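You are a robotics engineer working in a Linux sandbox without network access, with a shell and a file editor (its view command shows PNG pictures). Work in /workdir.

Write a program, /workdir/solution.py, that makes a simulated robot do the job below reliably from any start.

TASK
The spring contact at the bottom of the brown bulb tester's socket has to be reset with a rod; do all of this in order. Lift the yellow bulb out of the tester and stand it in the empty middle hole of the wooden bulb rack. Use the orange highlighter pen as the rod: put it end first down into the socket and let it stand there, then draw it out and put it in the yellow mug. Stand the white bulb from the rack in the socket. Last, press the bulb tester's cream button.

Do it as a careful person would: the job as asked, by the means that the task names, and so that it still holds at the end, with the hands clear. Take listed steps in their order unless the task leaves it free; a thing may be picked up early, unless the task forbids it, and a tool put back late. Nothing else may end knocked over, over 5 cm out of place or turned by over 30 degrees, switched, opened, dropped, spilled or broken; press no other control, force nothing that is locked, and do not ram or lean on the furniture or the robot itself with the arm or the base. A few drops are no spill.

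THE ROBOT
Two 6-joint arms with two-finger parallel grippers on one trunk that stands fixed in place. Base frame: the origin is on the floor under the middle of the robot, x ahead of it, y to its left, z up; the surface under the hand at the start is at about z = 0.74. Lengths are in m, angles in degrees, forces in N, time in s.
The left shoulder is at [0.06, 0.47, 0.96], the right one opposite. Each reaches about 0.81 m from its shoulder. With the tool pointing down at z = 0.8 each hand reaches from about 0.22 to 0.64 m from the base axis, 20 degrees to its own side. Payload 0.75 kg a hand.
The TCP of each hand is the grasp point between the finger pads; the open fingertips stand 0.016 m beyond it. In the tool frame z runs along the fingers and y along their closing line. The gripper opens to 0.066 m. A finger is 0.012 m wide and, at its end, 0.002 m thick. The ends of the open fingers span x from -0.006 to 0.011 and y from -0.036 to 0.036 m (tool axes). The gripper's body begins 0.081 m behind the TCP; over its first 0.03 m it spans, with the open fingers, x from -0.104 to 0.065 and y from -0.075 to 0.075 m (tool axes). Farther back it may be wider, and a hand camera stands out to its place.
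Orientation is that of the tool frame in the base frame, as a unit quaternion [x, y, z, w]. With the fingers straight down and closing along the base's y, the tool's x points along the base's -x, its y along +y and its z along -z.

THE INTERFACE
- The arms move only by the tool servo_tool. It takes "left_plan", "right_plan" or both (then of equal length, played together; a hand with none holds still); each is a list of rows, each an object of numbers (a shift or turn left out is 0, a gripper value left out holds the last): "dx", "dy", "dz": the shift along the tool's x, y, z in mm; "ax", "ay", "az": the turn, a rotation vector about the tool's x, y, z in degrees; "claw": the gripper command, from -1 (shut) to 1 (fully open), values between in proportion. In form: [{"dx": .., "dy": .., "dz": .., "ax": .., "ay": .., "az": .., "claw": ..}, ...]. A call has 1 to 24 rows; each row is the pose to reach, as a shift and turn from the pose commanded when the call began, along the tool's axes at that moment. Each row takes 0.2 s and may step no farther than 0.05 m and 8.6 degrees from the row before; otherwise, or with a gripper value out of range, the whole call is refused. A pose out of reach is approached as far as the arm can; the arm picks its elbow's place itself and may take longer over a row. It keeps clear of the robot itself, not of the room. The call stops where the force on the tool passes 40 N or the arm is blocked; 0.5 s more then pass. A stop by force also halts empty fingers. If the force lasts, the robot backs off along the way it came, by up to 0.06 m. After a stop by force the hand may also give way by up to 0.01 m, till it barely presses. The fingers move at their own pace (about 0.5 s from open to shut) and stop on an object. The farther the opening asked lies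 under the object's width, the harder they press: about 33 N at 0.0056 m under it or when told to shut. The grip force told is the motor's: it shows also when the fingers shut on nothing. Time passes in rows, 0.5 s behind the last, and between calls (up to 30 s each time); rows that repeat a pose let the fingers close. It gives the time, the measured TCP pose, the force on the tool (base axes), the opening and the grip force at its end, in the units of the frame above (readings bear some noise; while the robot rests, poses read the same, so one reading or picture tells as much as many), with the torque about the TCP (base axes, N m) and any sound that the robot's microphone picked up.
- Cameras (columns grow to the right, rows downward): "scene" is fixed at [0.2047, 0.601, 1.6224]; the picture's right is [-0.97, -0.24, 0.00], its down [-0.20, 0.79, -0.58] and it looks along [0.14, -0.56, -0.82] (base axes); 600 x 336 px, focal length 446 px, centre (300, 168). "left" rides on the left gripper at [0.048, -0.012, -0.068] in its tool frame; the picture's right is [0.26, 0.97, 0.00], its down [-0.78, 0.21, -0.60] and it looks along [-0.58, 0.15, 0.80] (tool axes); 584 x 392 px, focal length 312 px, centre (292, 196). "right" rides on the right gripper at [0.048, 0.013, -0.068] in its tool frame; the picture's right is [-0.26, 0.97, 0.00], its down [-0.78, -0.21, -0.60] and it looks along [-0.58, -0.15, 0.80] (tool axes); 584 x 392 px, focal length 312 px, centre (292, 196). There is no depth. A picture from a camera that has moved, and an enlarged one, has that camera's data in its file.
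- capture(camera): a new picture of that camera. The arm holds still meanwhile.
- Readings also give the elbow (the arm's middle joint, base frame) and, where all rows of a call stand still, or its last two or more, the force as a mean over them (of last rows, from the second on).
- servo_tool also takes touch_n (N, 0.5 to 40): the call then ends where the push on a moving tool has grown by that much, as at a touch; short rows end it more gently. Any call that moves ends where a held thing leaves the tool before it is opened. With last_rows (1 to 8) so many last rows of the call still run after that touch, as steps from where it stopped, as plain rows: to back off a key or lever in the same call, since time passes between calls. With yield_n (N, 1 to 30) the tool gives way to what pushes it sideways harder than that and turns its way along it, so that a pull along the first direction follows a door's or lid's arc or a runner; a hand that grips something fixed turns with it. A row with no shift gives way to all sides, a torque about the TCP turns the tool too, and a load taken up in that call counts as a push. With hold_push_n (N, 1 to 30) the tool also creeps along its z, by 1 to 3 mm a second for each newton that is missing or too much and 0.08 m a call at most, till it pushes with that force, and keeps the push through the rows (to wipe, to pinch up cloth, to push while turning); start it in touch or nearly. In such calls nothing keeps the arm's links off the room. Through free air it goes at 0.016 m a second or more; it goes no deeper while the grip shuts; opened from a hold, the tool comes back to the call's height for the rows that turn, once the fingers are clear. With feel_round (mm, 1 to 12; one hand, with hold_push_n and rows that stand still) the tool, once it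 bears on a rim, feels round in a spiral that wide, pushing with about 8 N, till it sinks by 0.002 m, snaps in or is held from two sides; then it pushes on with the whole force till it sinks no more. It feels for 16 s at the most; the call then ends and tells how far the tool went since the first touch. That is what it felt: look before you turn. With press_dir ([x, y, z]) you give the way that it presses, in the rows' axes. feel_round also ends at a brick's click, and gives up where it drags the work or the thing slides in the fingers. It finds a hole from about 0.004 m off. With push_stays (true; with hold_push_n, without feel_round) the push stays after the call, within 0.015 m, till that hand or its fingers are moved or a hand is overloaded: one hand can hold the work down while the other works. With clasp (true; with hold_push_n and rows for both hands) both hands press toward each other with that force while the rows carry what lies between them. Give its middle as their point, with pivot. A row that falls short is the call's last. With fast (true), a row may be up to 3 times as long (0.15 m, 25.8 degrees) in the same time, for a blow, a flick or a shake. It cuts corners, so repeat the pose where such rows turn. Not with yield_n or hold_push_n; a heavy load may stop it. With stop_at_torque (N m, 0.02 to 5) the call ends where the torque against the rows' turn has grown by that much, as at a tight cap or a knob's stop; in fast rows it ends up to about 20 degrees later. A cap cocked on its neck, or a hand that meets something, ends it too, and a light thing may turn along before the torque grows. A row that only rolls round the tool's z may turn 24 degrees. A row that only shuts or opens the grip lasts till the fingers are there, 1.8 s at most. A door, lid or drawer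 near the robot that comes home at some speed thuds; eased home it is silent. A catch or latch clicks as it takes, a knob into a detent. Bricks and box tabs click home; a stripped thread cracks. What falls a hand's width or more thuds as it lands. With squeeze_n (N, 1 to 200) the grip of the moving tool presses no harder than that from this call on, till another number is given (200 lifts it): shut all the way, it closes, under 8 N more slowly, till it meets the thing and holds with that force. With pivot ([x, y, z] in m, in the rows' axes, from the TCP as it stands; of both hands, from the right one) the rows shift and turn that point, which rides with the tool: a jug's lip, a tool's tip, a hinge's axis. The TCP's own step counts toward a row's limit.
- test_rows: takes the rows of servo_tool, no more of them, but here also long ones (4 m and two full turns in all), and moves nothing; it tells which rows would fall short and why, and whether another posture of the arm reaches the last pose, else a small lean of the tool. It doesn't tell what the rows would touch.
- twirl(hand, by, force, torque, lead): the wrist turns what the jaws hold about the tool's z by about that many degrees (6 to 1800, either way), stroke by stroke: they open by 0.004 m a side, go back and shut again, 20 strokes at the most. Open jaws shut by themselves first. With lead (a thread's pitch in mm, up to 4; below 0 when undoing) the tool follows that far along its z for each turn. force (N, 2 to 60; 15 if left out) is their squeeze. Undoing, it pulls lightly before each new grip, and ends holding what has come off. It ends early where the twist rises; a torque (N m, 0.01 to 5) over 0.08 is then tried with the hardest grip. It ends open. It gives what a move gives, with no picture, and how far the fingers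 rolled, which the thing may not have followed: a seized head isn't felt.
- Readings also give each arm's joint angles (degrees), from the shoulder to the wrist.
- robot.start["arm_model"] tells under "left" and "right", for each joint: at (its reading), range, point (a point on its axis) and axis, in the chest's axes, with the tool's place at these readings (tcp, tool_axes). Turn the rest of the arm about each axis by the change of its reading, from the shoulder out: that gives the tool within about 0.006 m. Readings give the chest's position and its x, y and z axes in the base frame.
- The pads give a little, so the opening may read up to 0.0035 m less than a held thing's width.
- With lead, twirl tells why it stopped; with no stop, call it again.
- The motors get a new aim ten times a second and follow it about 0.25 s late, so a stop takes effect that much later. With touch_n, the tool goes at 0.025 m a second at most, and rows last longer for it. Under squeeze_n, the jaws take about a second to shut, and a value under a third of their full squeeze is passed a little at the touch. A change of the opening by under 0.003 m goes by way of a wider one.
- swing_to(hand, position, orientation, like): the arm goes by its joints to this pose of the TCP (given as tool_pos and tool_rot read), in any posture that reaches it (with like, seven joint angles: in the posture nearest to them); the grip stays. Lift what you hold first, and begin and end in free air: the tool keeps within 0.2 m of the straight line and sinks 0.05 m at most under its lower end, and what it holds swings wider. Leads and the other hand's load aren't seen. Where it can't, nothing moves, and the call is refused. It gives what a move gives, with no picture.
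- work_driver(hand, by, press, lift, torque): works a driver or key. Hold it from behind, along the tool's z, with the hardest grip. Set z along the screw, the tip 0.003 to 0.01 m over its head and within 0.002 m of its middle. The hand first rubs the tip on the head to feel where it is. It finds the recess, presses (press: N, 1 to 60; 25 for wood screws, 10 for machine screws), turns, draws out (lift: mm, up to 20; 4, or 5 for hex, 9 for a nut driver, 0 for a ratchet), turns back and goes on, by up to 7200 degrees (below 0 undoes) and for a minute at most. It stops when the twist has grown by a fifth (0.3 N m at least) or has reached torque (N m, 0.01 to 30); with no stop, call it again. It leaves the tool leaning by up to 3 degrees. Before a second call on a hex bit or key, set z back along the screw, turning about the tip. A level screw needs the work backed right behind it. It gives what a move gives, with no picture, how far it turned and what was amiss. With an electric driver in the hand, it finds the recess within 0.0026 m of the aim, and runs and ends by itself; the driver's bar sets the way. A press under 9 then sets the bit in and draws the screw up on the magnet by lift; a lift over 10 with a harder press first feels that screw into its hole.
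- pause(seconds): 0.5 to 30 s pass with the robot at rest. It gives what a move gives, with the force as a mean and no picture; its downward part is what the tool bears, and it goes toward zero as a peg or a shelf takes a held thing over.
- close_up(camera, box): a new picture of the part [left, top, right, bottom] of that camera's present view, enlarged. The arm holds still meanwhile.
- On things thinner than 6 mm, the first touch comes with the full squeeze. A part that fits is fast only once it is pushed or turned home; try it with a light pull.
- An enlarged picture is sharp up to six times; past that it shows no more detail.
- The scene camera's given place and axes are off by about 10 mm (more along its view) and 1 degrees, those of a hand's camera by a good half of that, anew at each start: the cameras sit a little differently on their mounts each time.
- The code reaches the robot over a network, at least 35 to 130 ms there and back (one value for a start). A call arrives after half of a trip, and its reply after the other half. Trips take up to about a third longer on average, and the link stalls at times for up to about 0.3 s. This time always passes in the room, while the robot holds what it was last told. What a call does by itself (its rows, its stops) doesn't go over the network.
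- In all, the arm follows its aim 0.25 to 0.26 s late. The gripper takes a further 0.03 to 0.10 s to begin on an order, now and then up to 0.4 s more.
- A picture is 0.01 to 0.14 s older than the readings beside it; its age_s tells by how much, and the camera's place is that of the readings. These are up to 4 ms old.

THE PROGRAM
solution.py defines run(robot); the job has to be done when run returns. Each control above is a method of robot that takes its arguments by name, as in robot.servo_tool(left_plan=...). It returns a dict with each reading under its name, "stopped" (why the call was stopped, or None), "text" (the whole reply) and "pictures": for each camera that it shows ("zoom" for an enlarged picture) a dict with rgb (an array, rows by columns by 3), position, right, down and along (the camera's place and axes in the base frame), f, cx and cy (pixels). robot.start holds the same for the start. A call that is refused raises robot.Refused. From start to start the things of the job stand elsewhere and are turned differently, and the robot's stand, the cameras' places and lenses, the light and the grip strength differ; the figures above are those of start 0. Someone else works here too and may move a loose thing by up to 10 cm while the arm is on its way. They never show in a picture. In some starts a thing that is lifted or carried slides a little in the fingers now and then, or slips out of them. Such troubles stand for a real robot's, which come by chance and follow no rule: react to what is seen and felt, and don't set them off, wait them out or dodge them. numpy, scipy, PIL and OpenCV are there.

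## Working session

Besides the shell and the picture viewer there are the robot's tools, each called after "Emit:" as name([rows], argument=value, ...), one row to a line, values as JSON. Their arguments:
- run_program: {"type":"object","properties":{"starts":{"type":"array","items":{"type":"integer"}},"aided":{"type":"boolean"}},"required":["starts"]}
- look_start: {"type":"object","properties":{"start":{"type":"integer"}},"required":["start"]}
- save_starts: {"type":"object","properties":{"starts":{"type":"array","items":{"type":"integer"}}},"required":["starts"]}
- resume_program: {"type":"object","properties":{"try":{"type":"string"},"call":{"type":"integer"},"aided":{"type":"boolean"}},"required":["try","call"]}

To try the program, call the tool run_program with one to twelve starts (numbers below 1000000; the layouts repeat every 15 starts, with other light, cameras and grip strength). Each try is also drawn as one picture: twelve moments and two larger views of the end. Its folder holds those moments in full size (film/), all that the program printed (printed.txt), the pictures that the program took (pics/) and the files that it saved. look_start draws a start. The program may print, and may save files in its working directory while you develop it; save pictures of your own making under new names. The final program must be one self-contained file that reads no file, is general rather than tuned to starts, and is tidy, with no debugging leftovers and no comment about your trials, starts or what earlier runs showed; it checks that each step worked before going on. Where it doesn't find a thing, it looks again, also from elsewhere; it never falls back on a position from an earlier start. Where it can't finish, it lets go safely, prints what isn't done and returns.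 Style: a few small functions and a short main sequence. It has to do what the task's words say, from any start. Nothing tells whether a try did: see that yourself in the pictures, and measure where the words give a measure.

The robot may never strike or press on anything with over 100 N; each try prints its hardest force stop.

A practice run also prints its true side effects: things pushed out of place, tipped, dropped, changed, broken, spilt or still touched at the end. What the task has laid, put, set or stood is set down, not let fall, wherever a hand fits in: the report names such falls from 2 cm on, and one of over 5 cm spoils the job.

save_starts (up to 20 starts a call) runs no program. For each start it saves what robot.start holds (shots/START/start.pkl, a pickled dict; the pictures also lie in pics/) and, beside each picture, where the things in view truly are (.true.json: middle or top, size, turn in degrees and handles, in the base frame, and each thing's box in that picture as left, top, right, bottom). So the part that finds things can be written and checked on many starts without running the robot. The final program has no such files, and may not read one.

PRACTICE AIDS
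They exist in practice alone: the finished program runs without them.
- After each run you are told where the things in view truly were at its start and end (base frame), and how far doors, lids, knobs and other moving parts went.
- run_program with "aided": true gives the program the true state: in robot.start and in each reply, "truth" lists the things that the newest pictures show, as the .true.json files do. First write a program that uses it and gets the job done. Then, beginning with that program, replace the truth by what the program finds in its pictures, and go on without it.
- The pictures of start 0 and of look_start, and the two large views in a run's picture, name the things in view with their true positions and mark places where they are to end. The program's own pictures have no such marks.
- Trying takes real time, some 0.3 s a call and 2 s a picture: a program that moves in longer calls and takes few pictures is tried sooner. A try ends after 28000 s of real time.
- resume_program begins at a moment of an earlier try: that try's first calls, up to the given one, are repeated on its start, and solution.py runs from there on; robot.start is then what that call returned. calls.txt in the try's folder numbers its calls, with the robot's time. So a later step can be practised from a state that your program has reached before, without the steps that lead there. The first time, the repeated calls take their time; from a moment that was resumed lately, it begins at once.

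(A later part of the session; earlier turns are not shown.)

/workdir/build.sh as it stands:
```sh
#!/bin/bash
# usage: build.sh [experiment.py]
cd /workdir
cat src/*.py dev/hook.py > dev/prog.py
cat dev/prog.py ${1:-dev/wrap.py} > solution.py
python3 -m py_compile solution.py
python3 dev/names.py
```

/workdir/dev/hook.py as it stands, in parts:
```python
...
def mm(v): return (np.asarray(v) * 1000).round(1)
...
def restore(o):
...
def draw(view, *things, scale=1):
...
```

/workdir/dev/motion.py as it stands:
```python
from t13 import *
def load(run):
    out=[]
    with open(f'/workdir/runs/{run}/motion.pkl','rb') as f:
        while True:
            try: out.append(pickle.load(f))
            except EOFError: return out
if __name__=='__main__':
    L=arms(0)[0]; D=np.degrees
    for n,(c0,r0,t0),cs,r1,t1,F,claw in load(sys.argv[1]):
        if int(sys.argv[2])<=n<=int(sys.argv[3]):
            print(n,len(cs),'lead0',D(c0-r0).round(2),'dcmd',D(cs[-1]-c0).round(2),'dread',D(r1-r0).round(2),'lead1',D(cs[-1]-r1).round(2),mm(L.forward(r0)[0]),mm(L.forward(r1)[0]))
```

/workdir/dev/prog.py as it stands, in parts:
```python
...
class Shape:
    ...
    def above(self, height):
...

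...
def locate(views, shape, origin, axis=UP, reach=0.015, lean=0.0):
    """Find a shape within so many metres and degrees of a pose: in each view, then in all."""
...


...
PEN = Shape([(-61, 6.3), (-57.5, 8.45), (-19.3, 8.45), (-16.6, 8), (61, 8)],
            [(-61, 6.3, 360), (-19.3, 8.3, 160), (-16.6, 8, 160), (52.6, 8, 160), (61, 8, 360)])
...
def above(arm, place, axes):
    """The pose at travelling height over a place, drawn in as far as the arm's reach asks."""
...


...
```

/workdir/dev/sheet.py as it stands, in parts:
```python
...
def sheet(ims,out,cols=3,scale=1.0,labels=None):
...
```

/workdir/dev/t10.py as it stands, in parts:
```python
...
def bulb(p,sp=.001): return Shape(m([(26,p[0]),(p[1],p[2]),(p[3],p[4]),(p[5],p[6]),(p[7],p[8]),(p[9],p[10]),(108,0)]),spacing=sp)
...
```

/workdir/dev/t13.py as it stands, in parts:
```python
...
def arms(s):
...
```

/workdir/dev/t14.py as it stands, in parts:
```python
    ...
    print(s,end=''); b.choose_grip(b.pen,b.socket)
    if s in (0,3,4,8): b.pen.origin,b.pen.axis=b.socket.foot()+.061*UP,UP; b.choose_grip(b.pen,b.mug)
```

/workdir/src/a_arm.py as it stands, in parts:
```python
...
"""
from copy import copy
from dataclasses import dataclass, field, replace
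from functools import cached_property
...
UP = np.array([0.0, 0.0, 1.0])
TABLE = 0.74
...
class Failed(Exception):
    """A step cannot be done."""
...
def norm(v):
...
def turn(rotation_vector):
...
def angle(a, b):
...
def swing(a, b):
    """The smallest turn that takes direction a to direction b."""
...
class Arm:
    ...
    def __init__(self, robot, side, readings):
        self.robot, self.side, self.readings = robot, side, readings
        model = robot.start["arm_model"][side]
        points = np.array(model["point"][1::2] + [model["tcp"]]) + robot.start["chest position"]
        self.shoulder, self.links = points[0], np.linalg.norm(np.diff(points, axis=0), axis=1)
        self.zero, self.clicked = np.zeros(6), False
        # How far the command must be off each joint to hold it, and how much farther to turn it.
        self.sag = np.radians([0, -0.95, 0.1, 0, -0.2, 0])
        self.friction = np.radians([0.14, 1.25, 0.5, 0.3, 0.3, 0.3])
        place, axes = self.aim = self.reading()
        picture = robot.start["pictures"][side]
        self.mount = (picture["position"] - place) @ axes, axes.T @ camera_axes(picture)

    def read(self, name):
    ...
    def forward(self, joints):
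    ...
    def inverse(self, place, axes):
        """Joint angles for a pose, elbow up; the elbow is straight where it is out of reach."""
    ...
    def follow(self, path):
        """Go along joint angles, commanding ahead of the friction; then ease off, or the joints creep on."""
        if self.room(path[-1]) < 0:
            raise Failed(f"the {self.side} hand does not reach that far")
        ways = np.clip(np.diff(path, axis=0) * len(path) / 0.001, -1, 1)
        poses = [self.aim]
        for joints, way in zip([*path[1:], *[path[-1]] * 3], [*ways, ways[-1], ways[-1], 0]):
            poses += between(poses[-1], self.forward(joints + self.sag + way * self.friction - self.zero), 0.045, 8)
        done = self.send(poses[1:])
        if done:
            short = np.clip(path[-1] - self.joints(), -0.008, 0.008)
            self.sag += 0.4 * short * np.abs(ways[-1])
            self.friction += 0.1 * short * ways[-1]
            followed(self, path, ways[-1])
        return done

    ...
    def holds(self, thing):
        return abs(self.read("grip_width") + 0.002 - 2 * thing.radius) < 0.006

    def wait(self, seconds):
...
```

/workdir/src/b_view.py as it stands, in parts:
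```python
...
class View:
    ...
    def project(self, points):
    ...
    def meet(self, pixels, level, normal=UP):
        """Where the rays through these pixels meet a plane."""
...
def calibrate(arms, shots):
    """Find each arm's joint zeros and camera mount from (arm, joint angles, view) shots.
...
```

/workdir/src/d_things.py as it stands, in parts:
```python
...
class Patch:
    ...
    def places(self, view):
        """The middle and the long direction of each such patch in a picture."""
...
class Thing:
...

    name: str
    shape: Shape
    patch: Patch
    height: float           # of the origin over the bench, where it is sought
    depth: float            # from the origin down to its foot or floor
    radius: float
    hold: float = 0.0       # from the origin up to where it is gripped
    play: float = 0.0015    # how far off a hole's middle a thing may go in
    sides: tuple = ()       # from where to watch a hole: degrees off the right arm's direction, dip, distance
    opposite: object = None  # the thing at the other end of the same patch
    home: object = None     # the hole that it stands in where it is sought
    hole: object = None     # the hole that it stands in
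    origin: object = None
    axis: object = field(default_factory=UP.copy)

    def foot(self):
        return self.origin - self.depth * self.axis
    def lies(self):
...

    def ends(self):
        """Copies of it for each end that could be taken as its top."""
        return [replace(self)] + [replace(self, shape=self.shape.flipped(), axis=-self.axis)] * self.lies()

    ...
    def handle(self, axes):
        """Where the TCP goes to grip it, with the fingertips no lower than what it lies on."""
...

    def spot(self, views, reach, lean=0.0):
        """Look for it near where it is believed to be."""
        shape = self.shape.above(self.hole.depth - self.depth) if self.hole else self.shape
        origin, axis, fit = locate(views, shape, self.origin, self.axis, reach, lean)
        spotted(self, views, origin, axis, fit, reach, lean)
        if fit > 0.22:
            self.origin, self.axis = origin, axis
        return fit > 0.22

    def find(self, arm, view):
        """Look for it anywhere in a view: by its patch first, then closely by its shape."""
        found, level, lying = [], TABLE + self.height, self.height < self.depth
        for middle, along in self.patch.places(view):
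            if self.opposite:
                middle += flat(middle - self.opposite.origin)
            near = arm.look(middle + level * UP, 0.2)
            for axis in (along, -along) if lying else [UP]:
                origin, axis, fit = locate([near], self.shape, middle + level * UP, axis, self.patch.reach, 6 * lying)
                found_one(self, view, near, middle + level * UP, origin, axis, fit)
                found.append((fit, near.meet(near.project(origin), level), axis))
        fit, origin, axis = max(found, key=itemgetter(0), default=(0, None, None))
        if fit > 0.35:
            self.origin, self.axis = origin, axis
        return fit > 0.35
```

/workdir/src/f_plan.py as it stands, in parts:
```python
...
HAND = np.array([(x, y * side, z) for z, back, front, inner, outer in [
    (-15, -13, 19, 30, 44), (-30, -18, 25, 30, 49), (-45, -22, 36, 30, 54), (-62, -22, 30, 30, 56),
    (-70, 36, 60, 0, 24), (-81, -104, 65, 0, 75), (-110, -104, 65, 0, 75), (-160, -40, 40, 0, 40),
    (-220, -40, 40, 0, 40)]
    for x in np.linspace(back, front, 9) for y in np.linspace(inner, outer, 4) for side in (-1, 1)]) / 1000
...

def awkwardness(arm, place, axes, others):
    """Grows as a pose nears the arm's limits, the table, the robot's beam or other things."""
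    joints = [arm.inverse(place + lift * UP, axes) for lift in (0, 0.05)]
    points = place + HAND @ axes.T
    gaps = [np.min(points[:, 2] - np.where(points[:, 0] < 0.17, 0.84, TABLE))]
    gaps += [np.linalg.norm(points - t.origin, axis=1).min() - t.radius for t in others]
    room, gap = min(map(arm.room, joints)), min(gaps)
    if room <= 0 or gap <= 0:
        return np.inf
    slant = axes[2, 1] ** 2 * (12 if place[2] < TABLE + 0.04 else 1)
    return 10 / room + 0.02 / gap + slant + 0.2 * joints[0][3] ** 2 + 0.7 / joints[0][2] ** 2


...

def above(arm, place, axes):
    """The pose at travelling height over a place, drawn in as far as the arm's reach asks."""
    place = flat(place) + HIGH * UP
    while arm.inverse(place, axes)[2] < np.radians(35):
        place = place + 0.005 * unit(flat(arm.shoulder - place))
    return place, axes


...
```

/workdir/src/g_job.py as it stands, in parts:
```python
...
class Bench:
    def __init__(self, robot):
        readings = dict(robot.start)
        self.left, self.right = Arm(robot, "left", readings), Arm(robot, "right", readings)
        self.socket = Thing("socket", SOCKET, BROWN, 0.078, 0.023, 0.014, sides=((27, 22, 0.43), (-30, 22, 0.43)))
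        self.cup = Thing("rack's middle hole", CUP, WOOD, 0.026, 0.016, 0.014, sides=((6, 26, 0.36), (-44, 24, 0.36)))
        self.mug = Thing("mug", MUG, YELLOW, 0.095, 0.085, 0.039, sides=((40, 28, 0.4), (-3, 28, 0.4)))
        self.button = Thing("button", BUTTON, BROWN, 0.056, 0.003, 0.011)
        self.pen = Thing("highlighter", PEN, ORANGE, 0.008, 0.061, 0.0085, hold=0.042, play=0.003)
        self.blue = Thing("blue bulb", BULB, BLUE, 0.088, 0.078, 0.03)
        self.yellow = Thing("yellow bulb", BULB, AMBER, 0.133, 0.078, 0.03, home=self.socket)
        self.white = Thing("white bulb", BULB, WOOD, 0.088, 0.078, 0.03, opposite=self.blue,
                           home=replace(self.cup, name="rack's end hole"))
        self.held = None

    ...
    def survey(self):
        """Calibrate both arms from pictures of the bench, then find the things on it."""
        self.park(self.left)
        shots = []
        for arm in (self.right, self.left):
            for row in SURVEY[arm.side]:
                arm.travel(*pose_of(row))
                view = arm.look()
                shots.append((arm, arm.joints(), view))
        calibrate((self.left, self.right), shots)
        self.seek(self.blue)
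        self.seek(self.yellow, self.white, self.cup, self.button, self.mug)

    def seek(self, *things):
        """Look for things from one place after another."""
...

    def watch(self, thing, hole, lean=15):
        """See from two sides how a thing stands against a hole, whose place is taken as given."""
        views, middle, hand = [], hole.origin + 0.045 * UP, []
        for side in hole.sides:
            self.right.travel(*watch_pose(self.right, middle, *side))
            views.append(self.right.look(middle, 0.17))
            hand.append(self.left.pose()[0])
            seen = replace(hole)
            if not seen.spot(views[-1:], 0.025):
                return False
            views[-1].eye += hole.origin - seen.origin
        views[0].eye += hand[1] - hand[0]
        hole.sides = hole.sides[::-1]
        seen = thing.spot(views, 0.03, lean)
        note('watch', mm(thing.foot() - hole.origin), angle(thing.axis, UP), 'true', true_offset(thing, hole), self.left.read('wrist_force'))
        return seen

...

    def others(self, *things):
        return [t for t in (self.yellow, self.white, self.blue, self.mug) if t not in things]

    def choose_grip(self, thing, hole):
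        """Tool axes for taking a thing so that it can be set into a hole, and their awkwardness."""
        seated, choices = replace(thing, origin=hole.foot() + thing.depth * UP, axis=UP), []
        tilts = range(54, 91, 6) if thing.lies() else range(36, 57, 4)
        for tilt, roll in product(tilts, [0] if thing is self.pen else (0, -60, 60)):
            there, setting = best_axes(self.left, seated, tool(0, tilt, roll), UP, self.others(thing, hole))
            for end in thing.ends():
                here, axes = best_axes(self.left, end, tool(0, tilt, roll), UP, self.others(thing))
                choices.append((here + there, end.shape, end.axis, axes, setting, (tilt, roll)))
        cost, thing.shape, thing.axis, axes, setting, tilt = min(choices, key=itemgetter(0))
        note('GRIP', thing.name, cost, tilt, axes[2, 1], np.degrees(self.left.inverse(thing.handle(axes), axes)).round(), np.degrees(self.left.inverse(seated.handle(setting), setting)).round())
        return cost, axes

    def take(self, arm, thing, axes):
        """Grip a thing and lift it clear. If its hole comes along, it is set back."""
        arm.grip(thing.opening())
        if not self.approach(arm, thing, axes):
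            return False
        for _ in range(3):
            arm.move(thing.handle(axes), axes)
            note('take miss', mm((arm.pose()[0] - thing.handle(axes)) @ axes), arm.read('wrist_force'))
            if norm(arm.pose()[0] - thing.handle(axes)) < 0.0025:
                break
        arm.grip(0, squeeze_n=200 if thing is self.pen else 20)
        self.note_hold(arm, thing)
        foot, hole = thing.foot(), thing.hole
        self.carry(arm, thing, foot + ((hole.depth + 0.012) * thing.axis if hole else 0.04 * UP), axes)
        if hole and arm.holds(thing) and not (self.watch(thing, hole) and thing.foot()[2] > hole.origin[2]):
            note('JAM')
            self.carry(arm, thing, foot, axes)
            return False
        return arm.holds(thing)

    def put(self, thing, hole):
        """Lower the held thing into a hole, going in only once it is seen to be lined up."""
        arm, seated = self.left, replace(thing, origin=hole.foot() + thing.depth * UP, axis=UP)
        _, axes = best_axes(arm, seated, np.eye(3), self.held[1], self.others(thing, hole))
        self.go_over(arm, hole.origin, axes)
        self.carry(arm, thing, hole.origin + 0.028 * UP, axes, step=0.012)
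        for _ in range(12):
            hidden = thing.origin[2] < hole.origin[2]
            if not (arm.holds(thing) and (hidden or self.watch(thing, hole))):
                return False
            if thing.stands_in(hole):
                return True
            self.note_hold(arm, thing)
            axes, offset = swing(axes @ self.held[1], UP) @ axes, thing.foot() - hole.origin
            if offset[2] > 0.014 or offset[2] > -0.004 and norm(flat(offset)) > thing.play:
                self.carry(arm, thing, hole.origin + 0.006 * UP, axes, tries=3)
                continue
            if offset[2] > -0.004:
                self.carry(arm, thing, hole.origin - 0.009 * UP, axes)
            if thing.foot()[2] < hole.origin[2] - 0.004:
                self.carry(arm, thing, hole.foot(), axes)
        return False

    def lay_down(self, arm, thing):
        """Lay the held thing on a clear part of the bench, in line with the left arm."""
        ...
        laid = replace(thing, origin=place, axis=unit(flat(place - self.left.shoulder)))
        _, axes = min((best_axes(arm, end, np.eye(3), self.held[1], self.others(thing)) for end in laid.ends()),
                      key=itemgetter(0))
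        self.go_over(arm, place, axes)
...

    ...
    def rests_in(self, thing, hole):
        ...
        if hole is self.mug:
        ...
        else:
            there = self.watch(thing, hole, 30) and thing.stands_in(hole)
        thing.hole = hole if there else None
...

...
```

Emit:
run_program(starts=[0,14], aided=true)

```text
start 0: the program ran to its end; ended at 209 s after 77 calls; force stops 0; side effects: none; picture: runs/015_start0/film.png
truly, at the start (base frame, m): yellow light bulb middle [0.68, 0.15, 0.849], turned -90.0 degrees; bulb rack middle cup top [0.5, -0.05, 0.75], turned -90.0 degrees; highlighter middle [0.31, -0.07, 0.748], turned -174.0 degrees; bulb tester socket top [0.68, 0.15, 0.795], turned -90.0 degrees; mug middle [0.262, 0.264, 0.787], turned 36.0 degrees; white light bulb middle [0.5, 0.025, 0.804], turned -90.0 degrees; bulb tester test button middle [0.62, 0.11, 0.793], slid to -0.0 (shut 0.0, open 0.003); blue light bulb middle [0.5, -0.125, 0.804], turned -90.0 degrees; bulb rack middle [0.5, -0.05, 0.753], turned -90.0 degrees; D battery middle [0.485, 0.225, 0.759], turned -90.0 degrees; teal nine volt battery middle [0.485, 0.145, 0.752], turned -90.0 degrees; rechargeable AA battery middle [0.475, 0.295, 0.751], turned -90.0 degrees; rechargeable AA battery middle [0.498, 0.295, 0.751], turned -90.0 degrees; battery tray middle [0.51, 0.215, 0.75], turned -90.0 degrees; AA battery middle [0.52, 0.145, 0.751], turned -90.0 degrees; battery tester test button middle [0.487, 0.372, 0.771], slid to -0.0 (shut 0.0, open 0.003)
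truly, at the end (base frame, m): yellow light bulb middle [0.68, 0.15, 0.849], turned -90.0 degrees; bulb rack middle cup top [0.5, -0.05, 0.75], turned -90.0 degrees; highlighter middle [0.31, -0.07, 0.748], turned -174.0 degrees; bulb tester socket top [0.68, 0.15, 0.795], turned -90.0 degrees; mug middle [0.262, 0.264, 0.787], turned 36.0 degrees; white light bulb middle [0.5, 0.025, 0.804], turned -90.0 degrees; bulb tester test button middle [0.62, 0.11, 0.793], slid to -0.0 (shut 0.0, open 0.003); blue light bulb middle [0.5, -0.125, 0.804], turned -90.0 degrees; bulb rack middle [0.5, -0.05, 0.753], turned -90.0 degrees; tape rewinder lid middle [0.654, -0.09, 0.811], turned to -0.0 degrees (shut 0.0, open 100.0); tape rewinder middle [0.655, -0.09, 0.774], turned -90.0 degrees; teal nine volt battery middle [0.485, 0.145, 0.752], turned -90.0 degrees; AA battery middle [0.52, 0.145, 0.751], turned -90.0 degrees; AA battery middle [0.542, 0.145, 0.751], turned -90.0 degrees; bulb tester middle [0.66, 0.15, 0.778], turned -90.0 degrees; D battery middle [0.485, 0.225, 0.759], turned -90.0 degrees
truly, parts that move: bulb tester test button slides from 0 (shut) to 3 (open) mm: -0 at the start, -0 to -0 on the way, -0 at the end; battery tester test button slides from 0 (shut) to 3 (open) mm: -0 at the start, -0 to -0 on the way, -0 at the end; bulk tape eraser erase button slides from 0 (shut) to 3 (open) mm: -0 at the start, -0 to -0 on the way, -0 at the end; battery charger start button slides from 0 (shut) to 3 (open) mm: -0 at the start, -0 to -0 on the way, -0 at the end; battery charger lid turns from 0 (shut) to 100 (open) degrees: -0 at the start, -0 to -0 on the way, -0 at the end; tape rewinder lid turns from 0 (shut) to 100 (open) degrees: -0 at the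 start, -0 to -0 on the way, -0 at the end

start 14: the program ran to its end; ended at 207 s after 77 calls; force stops 0; side effects: none; picture: runs/015_start14/film.png
truly, at the start (base frame, m): yellow light bulb middle [0.68, 0.15, 0.849], turned -90.0 degrees; bulb rack middle cup top [0.5, -0.05, 0.75], turned -90.0 degrees; highlighter middle [0.314, -0.023, 0.748], turned 135.0 degrees; bulb tester socket top [0.68, 0.15, 0.795], turned -90.0 degrees; mug middle [0.271, 0.176, 0.787], turned -86.0 degrees; white light bulb middle [0.5, 0.025, 0.804], turned -90.0 degrees; bulb tester test button middle [0.62, 0.11, 0.793], slid to -0.0 (shut 0.0, open 0.003); blue light bulb middle [0.5, -0.125, 0.804], turned -90.0 degrees; bulb rack middle [0.5, -0.05, 0.753], turned -90.0 degrees; tape rewinder lid middle [0.654, -0.09, 0.811], turned to -0.0 degrees (shut 0.0, open 100.0); D battery middle [0.485, 0.225, 0.759], turned -90.0 degrees; teal nine volt battery middle [0.485, 0.145, 0.752], turned -90.0 degrees; rechargeable AA battery middle [0.475, 0.295, 0.751], turned -90.0 degrees; AA battery middle [0.52, 0.145, 0.751], turned -90.0 degrees; tape rewinder middle [0.655, -0.09, 0.774], turned -90.0 degrees; battery tray middle [0.51, 0.215, 0.75], turned -90.0 degrees
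truly, at the end (base frame, m): yellow light bulb middle [0.68, 0.15, 0.849], turned -90.0 degrees; bulb rack middle cup top [0.5, -0.05, 0.75], turned -90.0 degrees; highlighter middle [0.314, -0.023, 0.748], turned 135.0 degrees; bulb tester socket top [0.68, 0.15, 0.795], turned -90.0 degrees; mug middle [0.271, 0.176, 0.787], turned -86.0 degrees; white light bulb middle [0.5, 0.025, 0.804], turned -90.0 degrees; bulb tester test button middle [0.62, 0.11, 0.793], slid to -0.0 (shut 0.0, open 0.003); blue light bulb middle [0.5, -0.125, 0.804], turned -90.0 degrees; bulb rack middle [0.5, -0.05, 0.753], turned -90.0 degrees; tape rewinder lid middle [0.654, -0.09, 0.811], turned to -0.0 degrees (shut 0.0, open 100.0); tape rewinder middle [0.655, -0.09, 0.774], turned -90.0 degrees; teal nine volt battery middle [0.485, 0.145, 0.752], turned -90.0 degrees; AA battery middle [0.52, 0.145, 0.751], turned -90.0 degrees; AA battery middle [0.542, 0.145, 0.751], turned -90.0 degrees; bulb tester middle [0.66, 0.15, 0.778], turned -90.0 degrees; D battery middle [0.485, 0.225, 0.759], turned -90.0 degrees
truly, parts that move: bulb tester test button slides from 0 (shut) to 3 (open) mm: -0 at the start, -0 to -0 on the way, -0 at the end; tape rewinder lid turns from 0 (shut) to 100 (open) degrees: -0 at the start, -0 to -0 on the way, -0 at the end; battery charger start button slides from 0 (shut) to 3 (open) mm: -0 at the start, -0 to -0 on the way, -0 at the end; battery charger lid turns from 0 (shut) to 100 (open) degrees: -0 at the start, -0 to -0 on the way, -0 at the end
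```

```bash
cd /workdir && cat > dev/t32.py <<'E'
from motion import *
def loadf(run):
    out=[]
    with open(f'/workdir/runs/{run}/follow.pkl','rb') as f:
        while True:
            try: out.append(pickle.load(f))
            except EOFError: return out
if __name__=='__main__':
  np.set_printoptions(precision=2,suppress=True,floatmode='fixed',sign=' ')
  L=arms(0)[0]; D=np.degrees
  for n,path,way,j,sag,fr in loadf(sys.argv[1]):
    if int(sys.argv[2])<=n<=int(sys.argv[3]): print(f"{n} d{D(path[-1]-path[0])[:5]} short{D(path[-1]-j)[:5]} sag{D(sag)[1:3]} fr{D(fr)[:3]}".replace('0.','.').replace('  ',' '))
E
./lg 015_start0 0 100 | awk 'NR<34||NR>62' | cut -d' ' -f2- ; cd dev; python3 t32.py 015_start14 12 30
```

```text
arrive [-0.6 -1.4 -3.6]
[0.6 -0.7 3.2] [0.2 0.4 -0.4] [0.1 -0.1 1.]
[0.2 -0.8 0.5] [0.3 0.7 0.9] 
[2. 1.4 -1.1] [1.2 -2.4 1.3] 
[-6.3 -3.1 0.2] [-0.2 0.4 -3.3] 
[-3.5 -0.3 -1.9] [0.1 -0.1 -0.5] 
[-1.1 -0.8 -0.5] [-0. -0.2 -0.7] [0.2 0.2 2.2]
[2.1 5.2 -0.6] [-0.5 -0.7 -0.9] 
[2. -1. 0.5] [-1.2 0.6 2.4] 
[1.4 0.1 -1.1] [-0.3 0.4 0.8] 
[-4.6 -2.3 1.1] [-1. 1.2 -2.3] 
[-1.5 -0.3 -0.2] [-0.6 0.7 -0.7] [-0.3 -0.4 1.1]
[0.8 0.3 0.5] [-0.6 -0.7 1.5] 
[-3.3 -0.6 3.9] [1.2 0.8 -2.7] 
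[2.2 -1.9 2.3] [0.1 0.2 1.1] 
[2. 1.2 0.4] [-0.6 -2.6 1.5] 
[-1.6 7.3 9.8] [-0. -0.4 1.4] [0. 0.2 0.2]
[2.7 2. 0.5] [0.1 0.8 -0.9] 
[-1.8 -0. 1.] [0.2 -0.9 -1.] 
[-6.4 2. 2.1] [0.9 1.1 0.7] 
[1. -1.8 -1.] [0.1 -0.1 -0.1] 
[-0.7 -1.8 2.6] [-0.4 -0.9 -0.2] [0.4 -0.2 2.4]
[-2.5 1.6 -1.3] [-0.2 0.2 0.3] 
[2.4 2. 1.] [0.5 0.8 1.5] 
[-3.3 0.1 1.] [0.2 1.2 -0.7] 
[5. -3.1 9.1] [-1.3 0.2 -1.9] 
[-2. -1. 1.4] [1. 2.3 -2.] [-1. -0.6 0.]
[0.1 3. 0.3] [-1. 0.6 1.7] 
[-3.2 -1.9 -5.5] [-1. -1.1 -0.6] 
[-1.9 0.9 0.9] [1.8 -0. 0.4] 
[1.9 -1.1 2.5] [0.4 -1.2 -0.1] 
[-0.1 -0.96 -0.16 0.47 0.06 -0.14] [0.15 1.24 0.31 0.16 0.08 0.18]
arrive [0.5 0.6 0.6]
[1.5 -2.9 -0.4] [-0.2 0.9 -1.2] 
[0.04 -1.08 0.25 -0.06 -0.33 -0.02] [0.2 1.26 0.12 -0.14 0.04 -0.01]
12 d[ .60 -.06 .15 -.87 .07] short[-.05 .02 -.17 .46 -.21] sag[-1.03 .02] fr[ .10 1.26 .40]
13 d[-.07 .39 -.64 .49 -.12] short[ .11 .01 .00 -.72 .20] sag[-1.03 .02] fr[ .08 1.26 .40]
14 d[ .20 .46 -.75 -.83 .51] short[ .05 .24 -.40 -.07 .08] sag[-.93 -.14] fr[ .09 1.28 .44]
15 d[-.44 -.87 1.42 .60 -.61] short[-.05 .18 -.38 -.51 .18] sag[-.86 -.29] fr[ .10 1.26 .40]
16 d[ .01 -.31 .60 -.58 -.32] short[-.03 -.04 -.05 -.05 .03] sag[-.88 -.31] fr[ .09 1.27 .40]
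18 d[ .08 .16 -.42 -.15 .33] short[-.09 .10 -.08 .23 -.30] sag[-.84 -.34] fr[ .08 1.28 .40]
19 d[-.24 -.94 1.09 .43 -.42] short[-.05 -.08 .20 -.19 .02] sag[-.87 -.26] fr[ .09 1.29 .42]
20 d[-.01 .73 -1.83 -.30 1.24] short[-.04 .06 .19 .81 -.08] sag[-.85 -.18] fr[ .09 1.29 .40]
21 d[ .05 .40 -.88 .67 .65] short[ .07 .27 -.45 -.05 .23] sag[-.74 -.36] fr[ .10 1.32 .45]
22 d[ .60 -1.52 .83 -.73 .74] short[-.04 -.04 .02 .28 .11] sag[-.75 -.36] fr[ .09 1.32 .45]
24 d[ .28 .50 -1.12 -.16 .85] short[-.00 -.24 .37 .35 -.54] sag[-.85 -.21] fr[ .09 1.30 .41]
25 d[-.17 -.68 1.24 .56 -.97] short[-.05 .07 -.43 .11 .41] sag[-.82 -.38] fr[ .10 1.29 .37]
26 d[-.14 -1.72 2.62 .24 -.85] short[ .09 .03 .20 -.61 .19] sag[-.81 -.30] fr[ .09 1.29 .39]
27 d[-.01 .68 -1.23 -.48 .96] short[ .05 -.05 .12 -.09 .00] sag[-.83 -.25] fr[ .09 1.28 .38]
28 d[-.19 .03 -.58 .20 .63] short[-.03 -.00 .02 -.15 -.41] sag[-.83 -.24] fr[ .09 1.28 .38]
30 d[ .10 -.85 1.87 -.39 -1.25] short[ .04 -.03 -.04 -.17 .10] sag[-.85 -.26] fr[ .09 1.29 .37]
```

```bash
cd /workdir/dev && cat > t33.py <<'E'
from t32 import *
np.set_printoptions(precision=2)
L=arms(0)[0]; D=np.degrees
for run in ('015_start0','015_start14'):
    F=loadf(run); rows=[]
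    for p,(n,path,way,j,sag,fr) in zip(F,F[1:]): rows.append((way,p[4]+way*p[5]+path[-1]-j,path[-1]))
    for part in (rows[:31],rows[32:]):
        W,I,J=map(np.array,zip(*part)); c=np.array([np.linalg.lstsq(np.c_[np.ones(len(W)),W[:,k]],I[:,k],rcond=None)[0] for k in range(6)]).T
        res=I-c[0]-W*c[1]; e=np.array([L.forward(j-r)[0]-L.forward(j)[0] for j,r in zip(J,res)])
        print(D(c[0]),D(c[1]),'sd',D(res.std(0)),mm(e.std(0)))
E
python3 t33.py | sed -E 's/ +/ /g'
```

```text
[-0.1 -1.1 0.17 0.52 -0.37 -0.24] [0.16 1.23 0.27 0.22 0.11 0.22] sd [0.07 0.21 0.41 0.24 0.32 0.25] [0.7 0.8 1. ]
[-0.02 -1.12 0.43 0.04 -0.33 -0.14] [ 0.18 1.21 0.05 -0.05 0.01 0.07] sd [0.09 0.23 0.44 0.24 0.26 0.29] [1. 0.9 1.3]
[-0.12 -0.91 -0.13 0.45 -0.36 -0.13] [0.09 1.28 0.36 0.07 0.17 0.09] sd [0.05 0.15 0.26 0.31 0.27 0.3 ] [0.6 0.7 1.2]
[-0.04 -0.93 0.08 0.12 -0.36 -0.14] [ 0.12 1.24 0.32 -0.01 -0. 0.15] sd [0.05 0.2 0.32 0.25 0.2 0.27] [0.6 0.7 1.7]
```

```bash
cd /workdir && for k in "yellow bulb 1" "yellow bulb 2" "white bulb 1" "white bulb 2" "highlighter 1" "highlighter 2" "socket 1" "hole 1" "mug 1" "button 1"; do echo -n "$k: "; cat runs/01[23]_*/log.txt | grep "spot.*$k" | awk '{printf "%.2f\n", int($NF*20)/20}' | sort | uniq -c | awk '{printf "%s:%s ", $2,$1}'; echo; done; ./lg 013_start1 130 330 "TEXT|spot (socket|rack|mug)|carry|find" | head -40
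```

```text
yellow bulb 1: 0.35:1 0.45:3 0.50:11 0.55:5 
yellow bulb 2: 0.35:6 0.40:17 0.45:6 0.50:1 
white bulb 1: 0.20:2 0.25:3 0.45:1 0.50:1 
white bulb 2: 0.30:1 0.35:4 0.40:4 0.45:2 0.50:9 
highlighter 1: 0.10:1 0.50:1 0.60:2 0.65:5 0.70:9 
highlighter 2: 0.05:1 0.10:5 0.35:2 0.40:1 0.50:2 0.55:13 0.60:1 
socket 1: 0.60:2 0.65:17 0.70:31 0.75:17 0.80:13 
hole 1: 0.45:17 0.50:13 0.55:15 0.60:9 0.65:4 0.70:2 
mug 1: 0.45:3 0.50:2 0.55:3 0.60:2 
button 1: 0.80:2 0.85:2 
[131] spot yellow bulb 2 [1. -2.1 3.8] 1.1 0.44
[131] watch [0.7 -2.5 10.6] 0.814 true ([2, -1, 12], 1) [4.5 -8. -4.8]
[139] spot yellow bulb 2 [-0.4 -1.2 4.6] 1.6 0.41
[139] watch [2.5 -1.3 11.4] 1.725 true ([1, -1, 11], 1) [4.4 -4.3 -5.1]
[147] spot yellow bulb 2 [0.7 -0.4 -0.1] 0.5 0.42
[147] watch [0.4 -0. 4.6] 0.359 true ([1, 1, 4], 1) [-7.1 9.5 2.3]
[155] spot yellow bulb 2 [0.3 -0.2 -0.1] 0.2 0.37
[155] watch [-0.3 -0.5 -15.2] 0.267 true ([1, 0, -15], 1) [-5.3 7.9 6.8]
[156] width 0.065
[164] spot yellow bulb 2 [-1.6 1.2 2.4] 2.0 0.41
[164] watch [1.2 0.9 -13.6] 2.048 true ([-2, 1, -15], 2) [3.9 -4.6 -4.7]
[164] RESTS yellow bulb rack's middle hole True
[173] GRIP pen 7.710 (90, 0) 0.341 [-63. 57. 69. -21. 41. 145.] [-18. 67. 59. -136. 46. 146.]
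[174] width 0.041
[179] spot pen 1 [2.3 -1. 1.4] 0.5 0.73
[182] spot pen 1 [0.3 -0. -0.1] 0.5 0.71
[183] take miss [2. 0.4 -1.8] [2.1 -3.2 4.1]
[184] take miss [0.1 -0.3 0.1] [5.1 -6.6 7.9]
[185] width 0.015
[188] width 0.0
[188] STOPPED stopped in row 10 (left hand): the held thing left the tool; the commanded pose is now the measured one
[192] width 0.040
[199] spot pen 2 [-25.2 -35.7 21.2] 11.8 0.11
[199] watch [0. 0. -23.] 0.0 true ([-465, -218, -132], 126) [8.9 -1.8 -4.7]
[199] RESTS pen socket False
[209] GRIP pen 6.870 (90, 0) -0.283 [-65. 68. 46. -16. 58. -26.] [-18. 67. 59. -136. 46. 146.]
[216] spot pen 1 [3.1 -0.5 -0.4] 0.2 0.5
[219] spot pen 1 [-0.5 0.1 1.3] 0.4 0.66
[220] take miss [0.7 -0.7 -1.1] [-12. 21.3 4.]
[221] width 0.014
[233] spot pen 2 [-21.9 -37. 6.3] 3.4 0.12
[233] watch [-0.2 -1.8 29.8] 0.270 true ([26, -20, 38], 93) [-1.8 -0.9 4.3]
[251] spot pen 2 [-16.9 -30.4 -11.3] 10.2 0.12
[251] watch [-0.1 -2.8 28.9] 0.272 true ([21, -22, 35], 92) [-0.9 0. 2.9]
[269] spot pen 2 [20.8 -18.4 -7.2] 13.1 0.09
[269] watch [-0.9 -0.3 28.6] 0.237 true ([21, -19, 33], 92) [-5. 0.5 3.9]
[287] spot pen 2 [16.4 -20.4 -8.5] 16.4 0.1
[287] watch [-0.6 -1.9 30.4] 0.438 true ([20, -20, 33], 92) [-0.7 0.8 3.4]
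[305] spot pen 2 [-12.1 -30.6 -18.] 12.4 0.12
[305] watch [0.1 -2. 28.6] 0.251 true ([23, -23, 30], 92) [-1.1 -0.8 3.5]
```

```bash
cd /workdir/dev && cat > t34.py <<'E'
from t13 import *
from sheet import sheet
ims=[]
for f in sorted(glob.glob('/workdir/runs/013_start1/kept/*spot_highlighter*'))+sorted(glob.glob('/workdir/runs/013_start3/kept/*spot_[hwy]*')):
    d=restore(f)
    if len(d['views'])<2: continue
    sh=copy(PEN); sh.side,sh.rims=d['shape']
    if d['cut']: sh=sh.above(d['cut'])
    t=time.time(); o,a,f1=locate(d['views'],sh,*d['prior'],.04,60); t=time.time()-t
    o2,a2,f2=locate(d['views'],sh,o,a,.02,15)
    print(f.split('/')[-1][:3],d['name'][:3],round(d['got'][2],2),round(f1,2),round(f2,2),mm(o2-d['got'][0]),round(angle(a,UP)),round(angle(a2,UP)),round(t,1))
    if '233_' in f: ims+=[draw(v,(sh,o2,a2)) for v in d['views']]
sheet(ims,'/workdir/view/a.png',2,1)
E
python3 t34.py | sed -E 's/ +/ /g'
```

```text
199 hig 0.11 0.1 0.11 [-12.8 -20.5 26.9] 34 42 1.0
233 hig 0.12 0.59 0.48 [48.2 17. 2. ] 51 52 1.4
251 hig 0.12 0.54 0.54 [36.5 10.9 19.2] 48 47 1.4
269 hig 0.09 0.54 0.54 [-1.2 -0.4 13.2] 45 45 1.4
287 hig 0.1 0.57 0.57 [ 2.7 1.5 12.3] 43 43 1.3
305 hig 0.12 0.56 0.56 [33.7 8.7 21. ] 45 45 1.3
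095 yel 0.49 0.49 0.48 [ 0. -0. 0.] 4 4 1.0
105 yel 0.41 0.41 0.46 [ 0.5 -0.3 -1.8] 2 3 1.7
113 yel 0.43 0.43 0.43 [-0.1 0. 0. ] 1 1 1.6
121 yel 0.38 0.38 0.38 [-0. -0. 0.] 1 1 1.9
130 yel 0.46 0.46 0.46 [ 0. 0. -0.] 1 0 1.2
162 hig 0.51 0.51 0.51 [-0. 0. -0.] 1 2 1.3
170 hig 0.55 0.55 0.55 [-0. -0. 0.] 0 0 1.5
178 hig 0.4 0.4 0.44 [-0. -0. -2.7] 0 1 1.3
187 hig 0.58 0.58 0.58 [-0.1 -0. 2.8] 1 1 1.0
205 hig 0.56 0.56 0.56 [ 0. -0. 0.] 1 1 1.0
215 hig 0.58 0.58 0.58 [ 0. -0. -0.] 1 1 1.8
224 hig 0.58 0.58 0.58 [-0. 0. -0.] 1 1 1.4
250 whi 0.43 0.38 0.31 [0.3 0.6 2.7] 1 2 1.5
261 whi 0.4 0.4 0.54 [ 0. 0.3 -1.5] 2 2 1.4
270 whi 0.36 0.36 0.36 [-0. -0. -0.] 0 0 1.5
278 whi 0.47 0.47 0.47 [-0. -0. -0.] 0 0 1.4
286 whi 0.3 0.3 0.3 [-0. -0. -0.] 0 0 1.2
295 whi 0.38 0.38 0.38 [-0. 0. 0.1] 4 4 0.8
```

View /workdir/view/a.png

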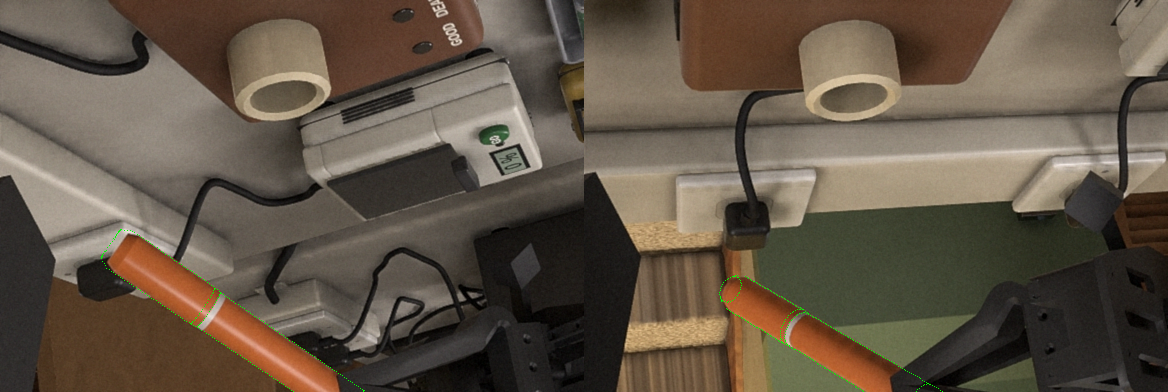

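```bash
cd /workdir && python3 - <<'E'
def sub(p,*pairs):
    s=open(p).read()
    for a,b in pairs:
        assert s.count(a)==1,(p,a,s.count(a)); s=s.replace(a,b)
    open(p,'w').write(s)
sub('src/a_arm.py',
("[0, -0.95, 0.1, 0, -0.2, 0]","[0, -1, 0.1, 0, -0.35, 0]"),
("[0.14, 1.25, 0.5, 0.3, 0.3, 0.3]","[0.14, 1.25, 0.3, 0.15, 0.15, 0.15]"),
("self.sag += 0.4 *","self.sag += 0.25 *"),("self.friction += 0.1 *","self.friction += 0.02 *"),
('''        return abs(self.read("grip_width") + 0.002 - 2 * thing.radius) < 0.006
''','''        return self.read("grasp_force") > 2 and abs(self.read("grip_width") + 0.001 - 2 * thing.radius) < 0.007
'''),
("from copy import copy\n","from contextlib import suppress\nfrom copy import copy\n"))
sub('src/d_things.py',
("    play: float = 0.0015    # how far off a hole's middle a thing may go in\n","    away: tuple = (0.025, 0, -0.08)  # from where the hand comes to it, in tool axes\n"),
('''    def ends(self):''','''    def seated(self, hole):
        """A copy of it that the hand has stood in a hole."""
        return replace(self, origin=hole.foot() + self.depth * UP, axis=UP, away=(0, 0, 0))

    def ends(self):'''),
('''    def spot(self, views, reach, lean=0.0):''','''    def spot(self, views, reach, lean=0.0):'''),
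('''        if fit > 0.22:
            self.origin, self.axis = origin, axis
        return fit > 0.22
''','''        seen = fit > (0.22 if len(views) > 1 else 0.3)
        if seen:
            self.origin, self.axis = origin, axis
        return seen
'''),
('''        for middle, along in self.patch.places(view):
''','''        if self.opposite and not self.opposite.find(arm, view):
            return False
        for middle, along in self.patch.places(view):
'''),
('''                found.append((fit, near.meet(near.project(origin), level), axis))
''','''                if abs(origin[2] - level) < 0.02:
                    found.append((fit, near.meet(near.project(origin), level), axis))
'''))
s=open('src/f_plan.py').read()
a=s.index('def awkwardness'); b=s.index('def above')
s=s[:a]+'''def clearance(points, bulbs, mug):
    """How near points come to the bench, the robot's beam, the bulbs' globes or the mug with its handle."""
    x, y, z = (points - mug.origin).T
    return min(np.min(points[:, 2] - np.where(points[:, 0] < 0.17, 0.84, TABLE)),
               np.min(np.maximum(z, np.hypot(x, y) - mug.radius + np.clip(z, -0.03, 0))),
               *[np.linalg.norm(points - bulb.origin, axis=1).min() - bulb.radius for bulb in bulbs])


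def awkwardness(arm, thing, axes, others):
    """Grows as the hand at a thing nears the arm's limits or other things."""
    place = thing.handle(axes)
    joints = [arm.inverse(place + shift, axes) for shift in (0, 0.05 * UP, axes @ thing.away)]
    room = min(map(arm.room, joints))
    gap = min(clearance(place + (HAND + shift) @ axes.T, *others) for shift in (0, thing.away))
    if room <= 0 or gap <= 0:
        return np.inf
    slant = axes[2, 1] ** 2 * (12 if thing.lies() else 1)
    return 10 / room + 0.02 / gap + slant + 0.2 * joints[0][3] ** 2 + 0.7 / joints[0][2] ** 2


def best_axes(arm, thing, axes, along, others):
    """The handiest tool axes, with their awkwardness, that have a thing's axis as these have `along`."""
    axes = swing(along, thing.axis) @ axes
    choices = [turn(spin * thing.axis) @ axes for spin in np.radians(range(0, 360, 6))]
    return min(((awkwardness(arm, thing, a, others), a) for a in choices), key=itemgetter(0))


'''+s[b:]
open('src/f_plan.py','w').write(s)
sub('src/g_job.py',
("hold=0.042, play=0.003)","hold=0.042, away=(0.07, 0, -0.08))"),
('''        calibrate((self.left, self.right), shots)
        self.seek(self.blue)
''','''        if not calibrate((self.left, self.right), shots):
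            raise Failed("the pictures of the bench do not agree")
'''),
('''        seen = thing.spot(views, 0.03, lean)
''','''        seen = thing.spot(views, 0.025, 15) or thing.spot(views, 0.045, 66)
'''),
("def watch(self, thing, hole, lean=15):","def watch(self, thing, hole):"),
("self.watch(thing, hole, 30)","self.watch(thing, hole)"),
('''    def others(self, *things):
        return [t for t in (self.yellow, self.white, self.blue, self.mug) if t not in things]
''','''    def others(self, thing):
        return [bulb for bulb in (self.yellow, self.white, self.blue) if bulb.name != thing.name], self.mug
'''),
("seated, choices = replace(thing, origin=hole.foot() + thing.depth * UP, axis=UP), []","seated, choices = thing.seated(hole), []"),
("UP, self.others(thing, hole))","UP, self.others(thing))"),
("(tilt, roll)))","(tilt, roll, round(here, 1))))"),
("        arm, seated = self.left, replace(thing, origin=hole.foot() + thing.depth * UP, axis=UP)\n","        arm, seated = self.left, thing.seated(hole)\n"),
("self.held[1], self.others(thing, hole))","self.held[1], self.others(thing))"),
)
E
./build.sh; cd dev; sed -i "s/^    if s in (0,3,4,8): b.pen/    if s in (0,3,4,8): b.choose_grip(b.pen,b.mug); b.pen/" t14.py; python3 t14.py | sed -E 's/ +/ /g; s/np.float64//; s/GRIP//; s/highlighter//; s/\. / /g'
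```

```text
  yellow bulb 5.9851 (44, 60, (2.5)) 0.6016 [-27 63 43 -4 30 66.] [-55 65 47 35 31 11.]
  white bulb 3.5293 (48, 0, (1.7)) 0.0 [-36 57 66 -62 34 88.] [-30 62 47 21 26 -27.]
0   7.0222 (90, 0, (4.2)) -0.309 [-58 67 49 -10 48 -59.] [ -19 66 62 -138 46 148.]
   13.5636 (84, 0, (6.8)) -0.5 [-54 63 60 -33 38 -36.] [-20 54 97 -46 105 160.]
   4.0904 (52, 0, (2.0)) 0.0 [-22 61 45 -42 32 54.] [-21 30 115 -47 73 148.]
1   8.3127 (90, 0, (5.5)) -0.2588 [-59 72 38 -12 60 -39.] [ -19 66 62 -138 46 148.]
2   5.9194 (90, 0, (3.1)) 0.1219 [-57 48 87 -9 42 155.] [ -19 66 62 -138 46 148.]
3   6.1083 (90, 0, (3.3)) 0.1908 [-67 68 46 -5 56 114.] [ -19 66 62 -138 46 148.]
   inf (54, 0, inf) 0.0175 [ -80 123 0 142 111 -117.] [-19 29 118 -47 73 151.]
   4.1117 (52, 0, (2.0)) 0.0 [-22 61 46 -42 32 54.] [-19 28 119 -47 72 150.]
4   6.0903 (90, 0, (3.3)) 0.2756 [-61 49 84 -16 34 135.] [ -19 66 62 -138 46 148.]
   inf (54, 0, inf) -0.0698 [ -78 118 22 136 123 -138.] [-14 40 97 -54 74 137.]
   4.1563 (52, 0, (2.1)) 0.0 [-22 61 46 -42 32 54.] [ -60 38 100 55 70 -135.]
  yellow bulb 4.7243 (40, 60, (2.0)) 0.5567 [-24 59 48 -0 33 61.] [-53 59 58 36 32 6.]
  white bulb 3.035 (44, 0, (1.5)) 0.0 [-32 52 73 -58 36 89.] [-20 58 51 -22 29 31.]
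5   5.9576 (90, 0, (3.5)) -0.0349 [-56 56 70 0 52 -94.] [ -14 63 67 -134 51 147.]
6   6.177 (90, 0, (3.7)) 0.3256 [-60 62 59 18 69 -36.] [ -14 63 67 -134 51 147.]
8   5.0455 (78, 0, (2.8)) -0.1045 [-66 64 55 -5 74 8.] [ -20 61 62 -122 33 134.]
   6.8987 (72, 0, (3.3)) -0.1045 [-67 69 45 -4 84 7.] [ -72 52 89 56 93 -147.]
   4.0521 (52, 0, (2.0)) 0.0 [-22 61 46 -42 32 54.] [ -69 37 101 53 71 -138.]
9   9.7843 (90, 0, (7.0)) 0.4067 [-61 69 45 11 87 -64.] [ -19 66 62 -138 46 148.]
10   4.8653 (66, 0, (2.9)) 0.1219 [-70 66 53 24 44 107.] [-19 61 53 -83 32 98.]
11   4.0911 (78, 0, (1.8)) -0.0349 [-56 57 69 -15 53 -79.] [ -20 61 62 -122 33 134.]
12   4.3365 (84, 0, (1.8)) -0.0523 [-60 59 65 -7 60 -29.] [ -19 63 62 -132 40 142.]
13   8.105 (90, 0, (5.3)) 0.342 [-62 71 40 21 66 4.] [ -19 66 62 -138 46 148.]
14   19.9807 (90, 0, (17.2)) 0.0523 [-63 58 66 -3 55 164.] [ -19 66 62 -138 46 148.]
```

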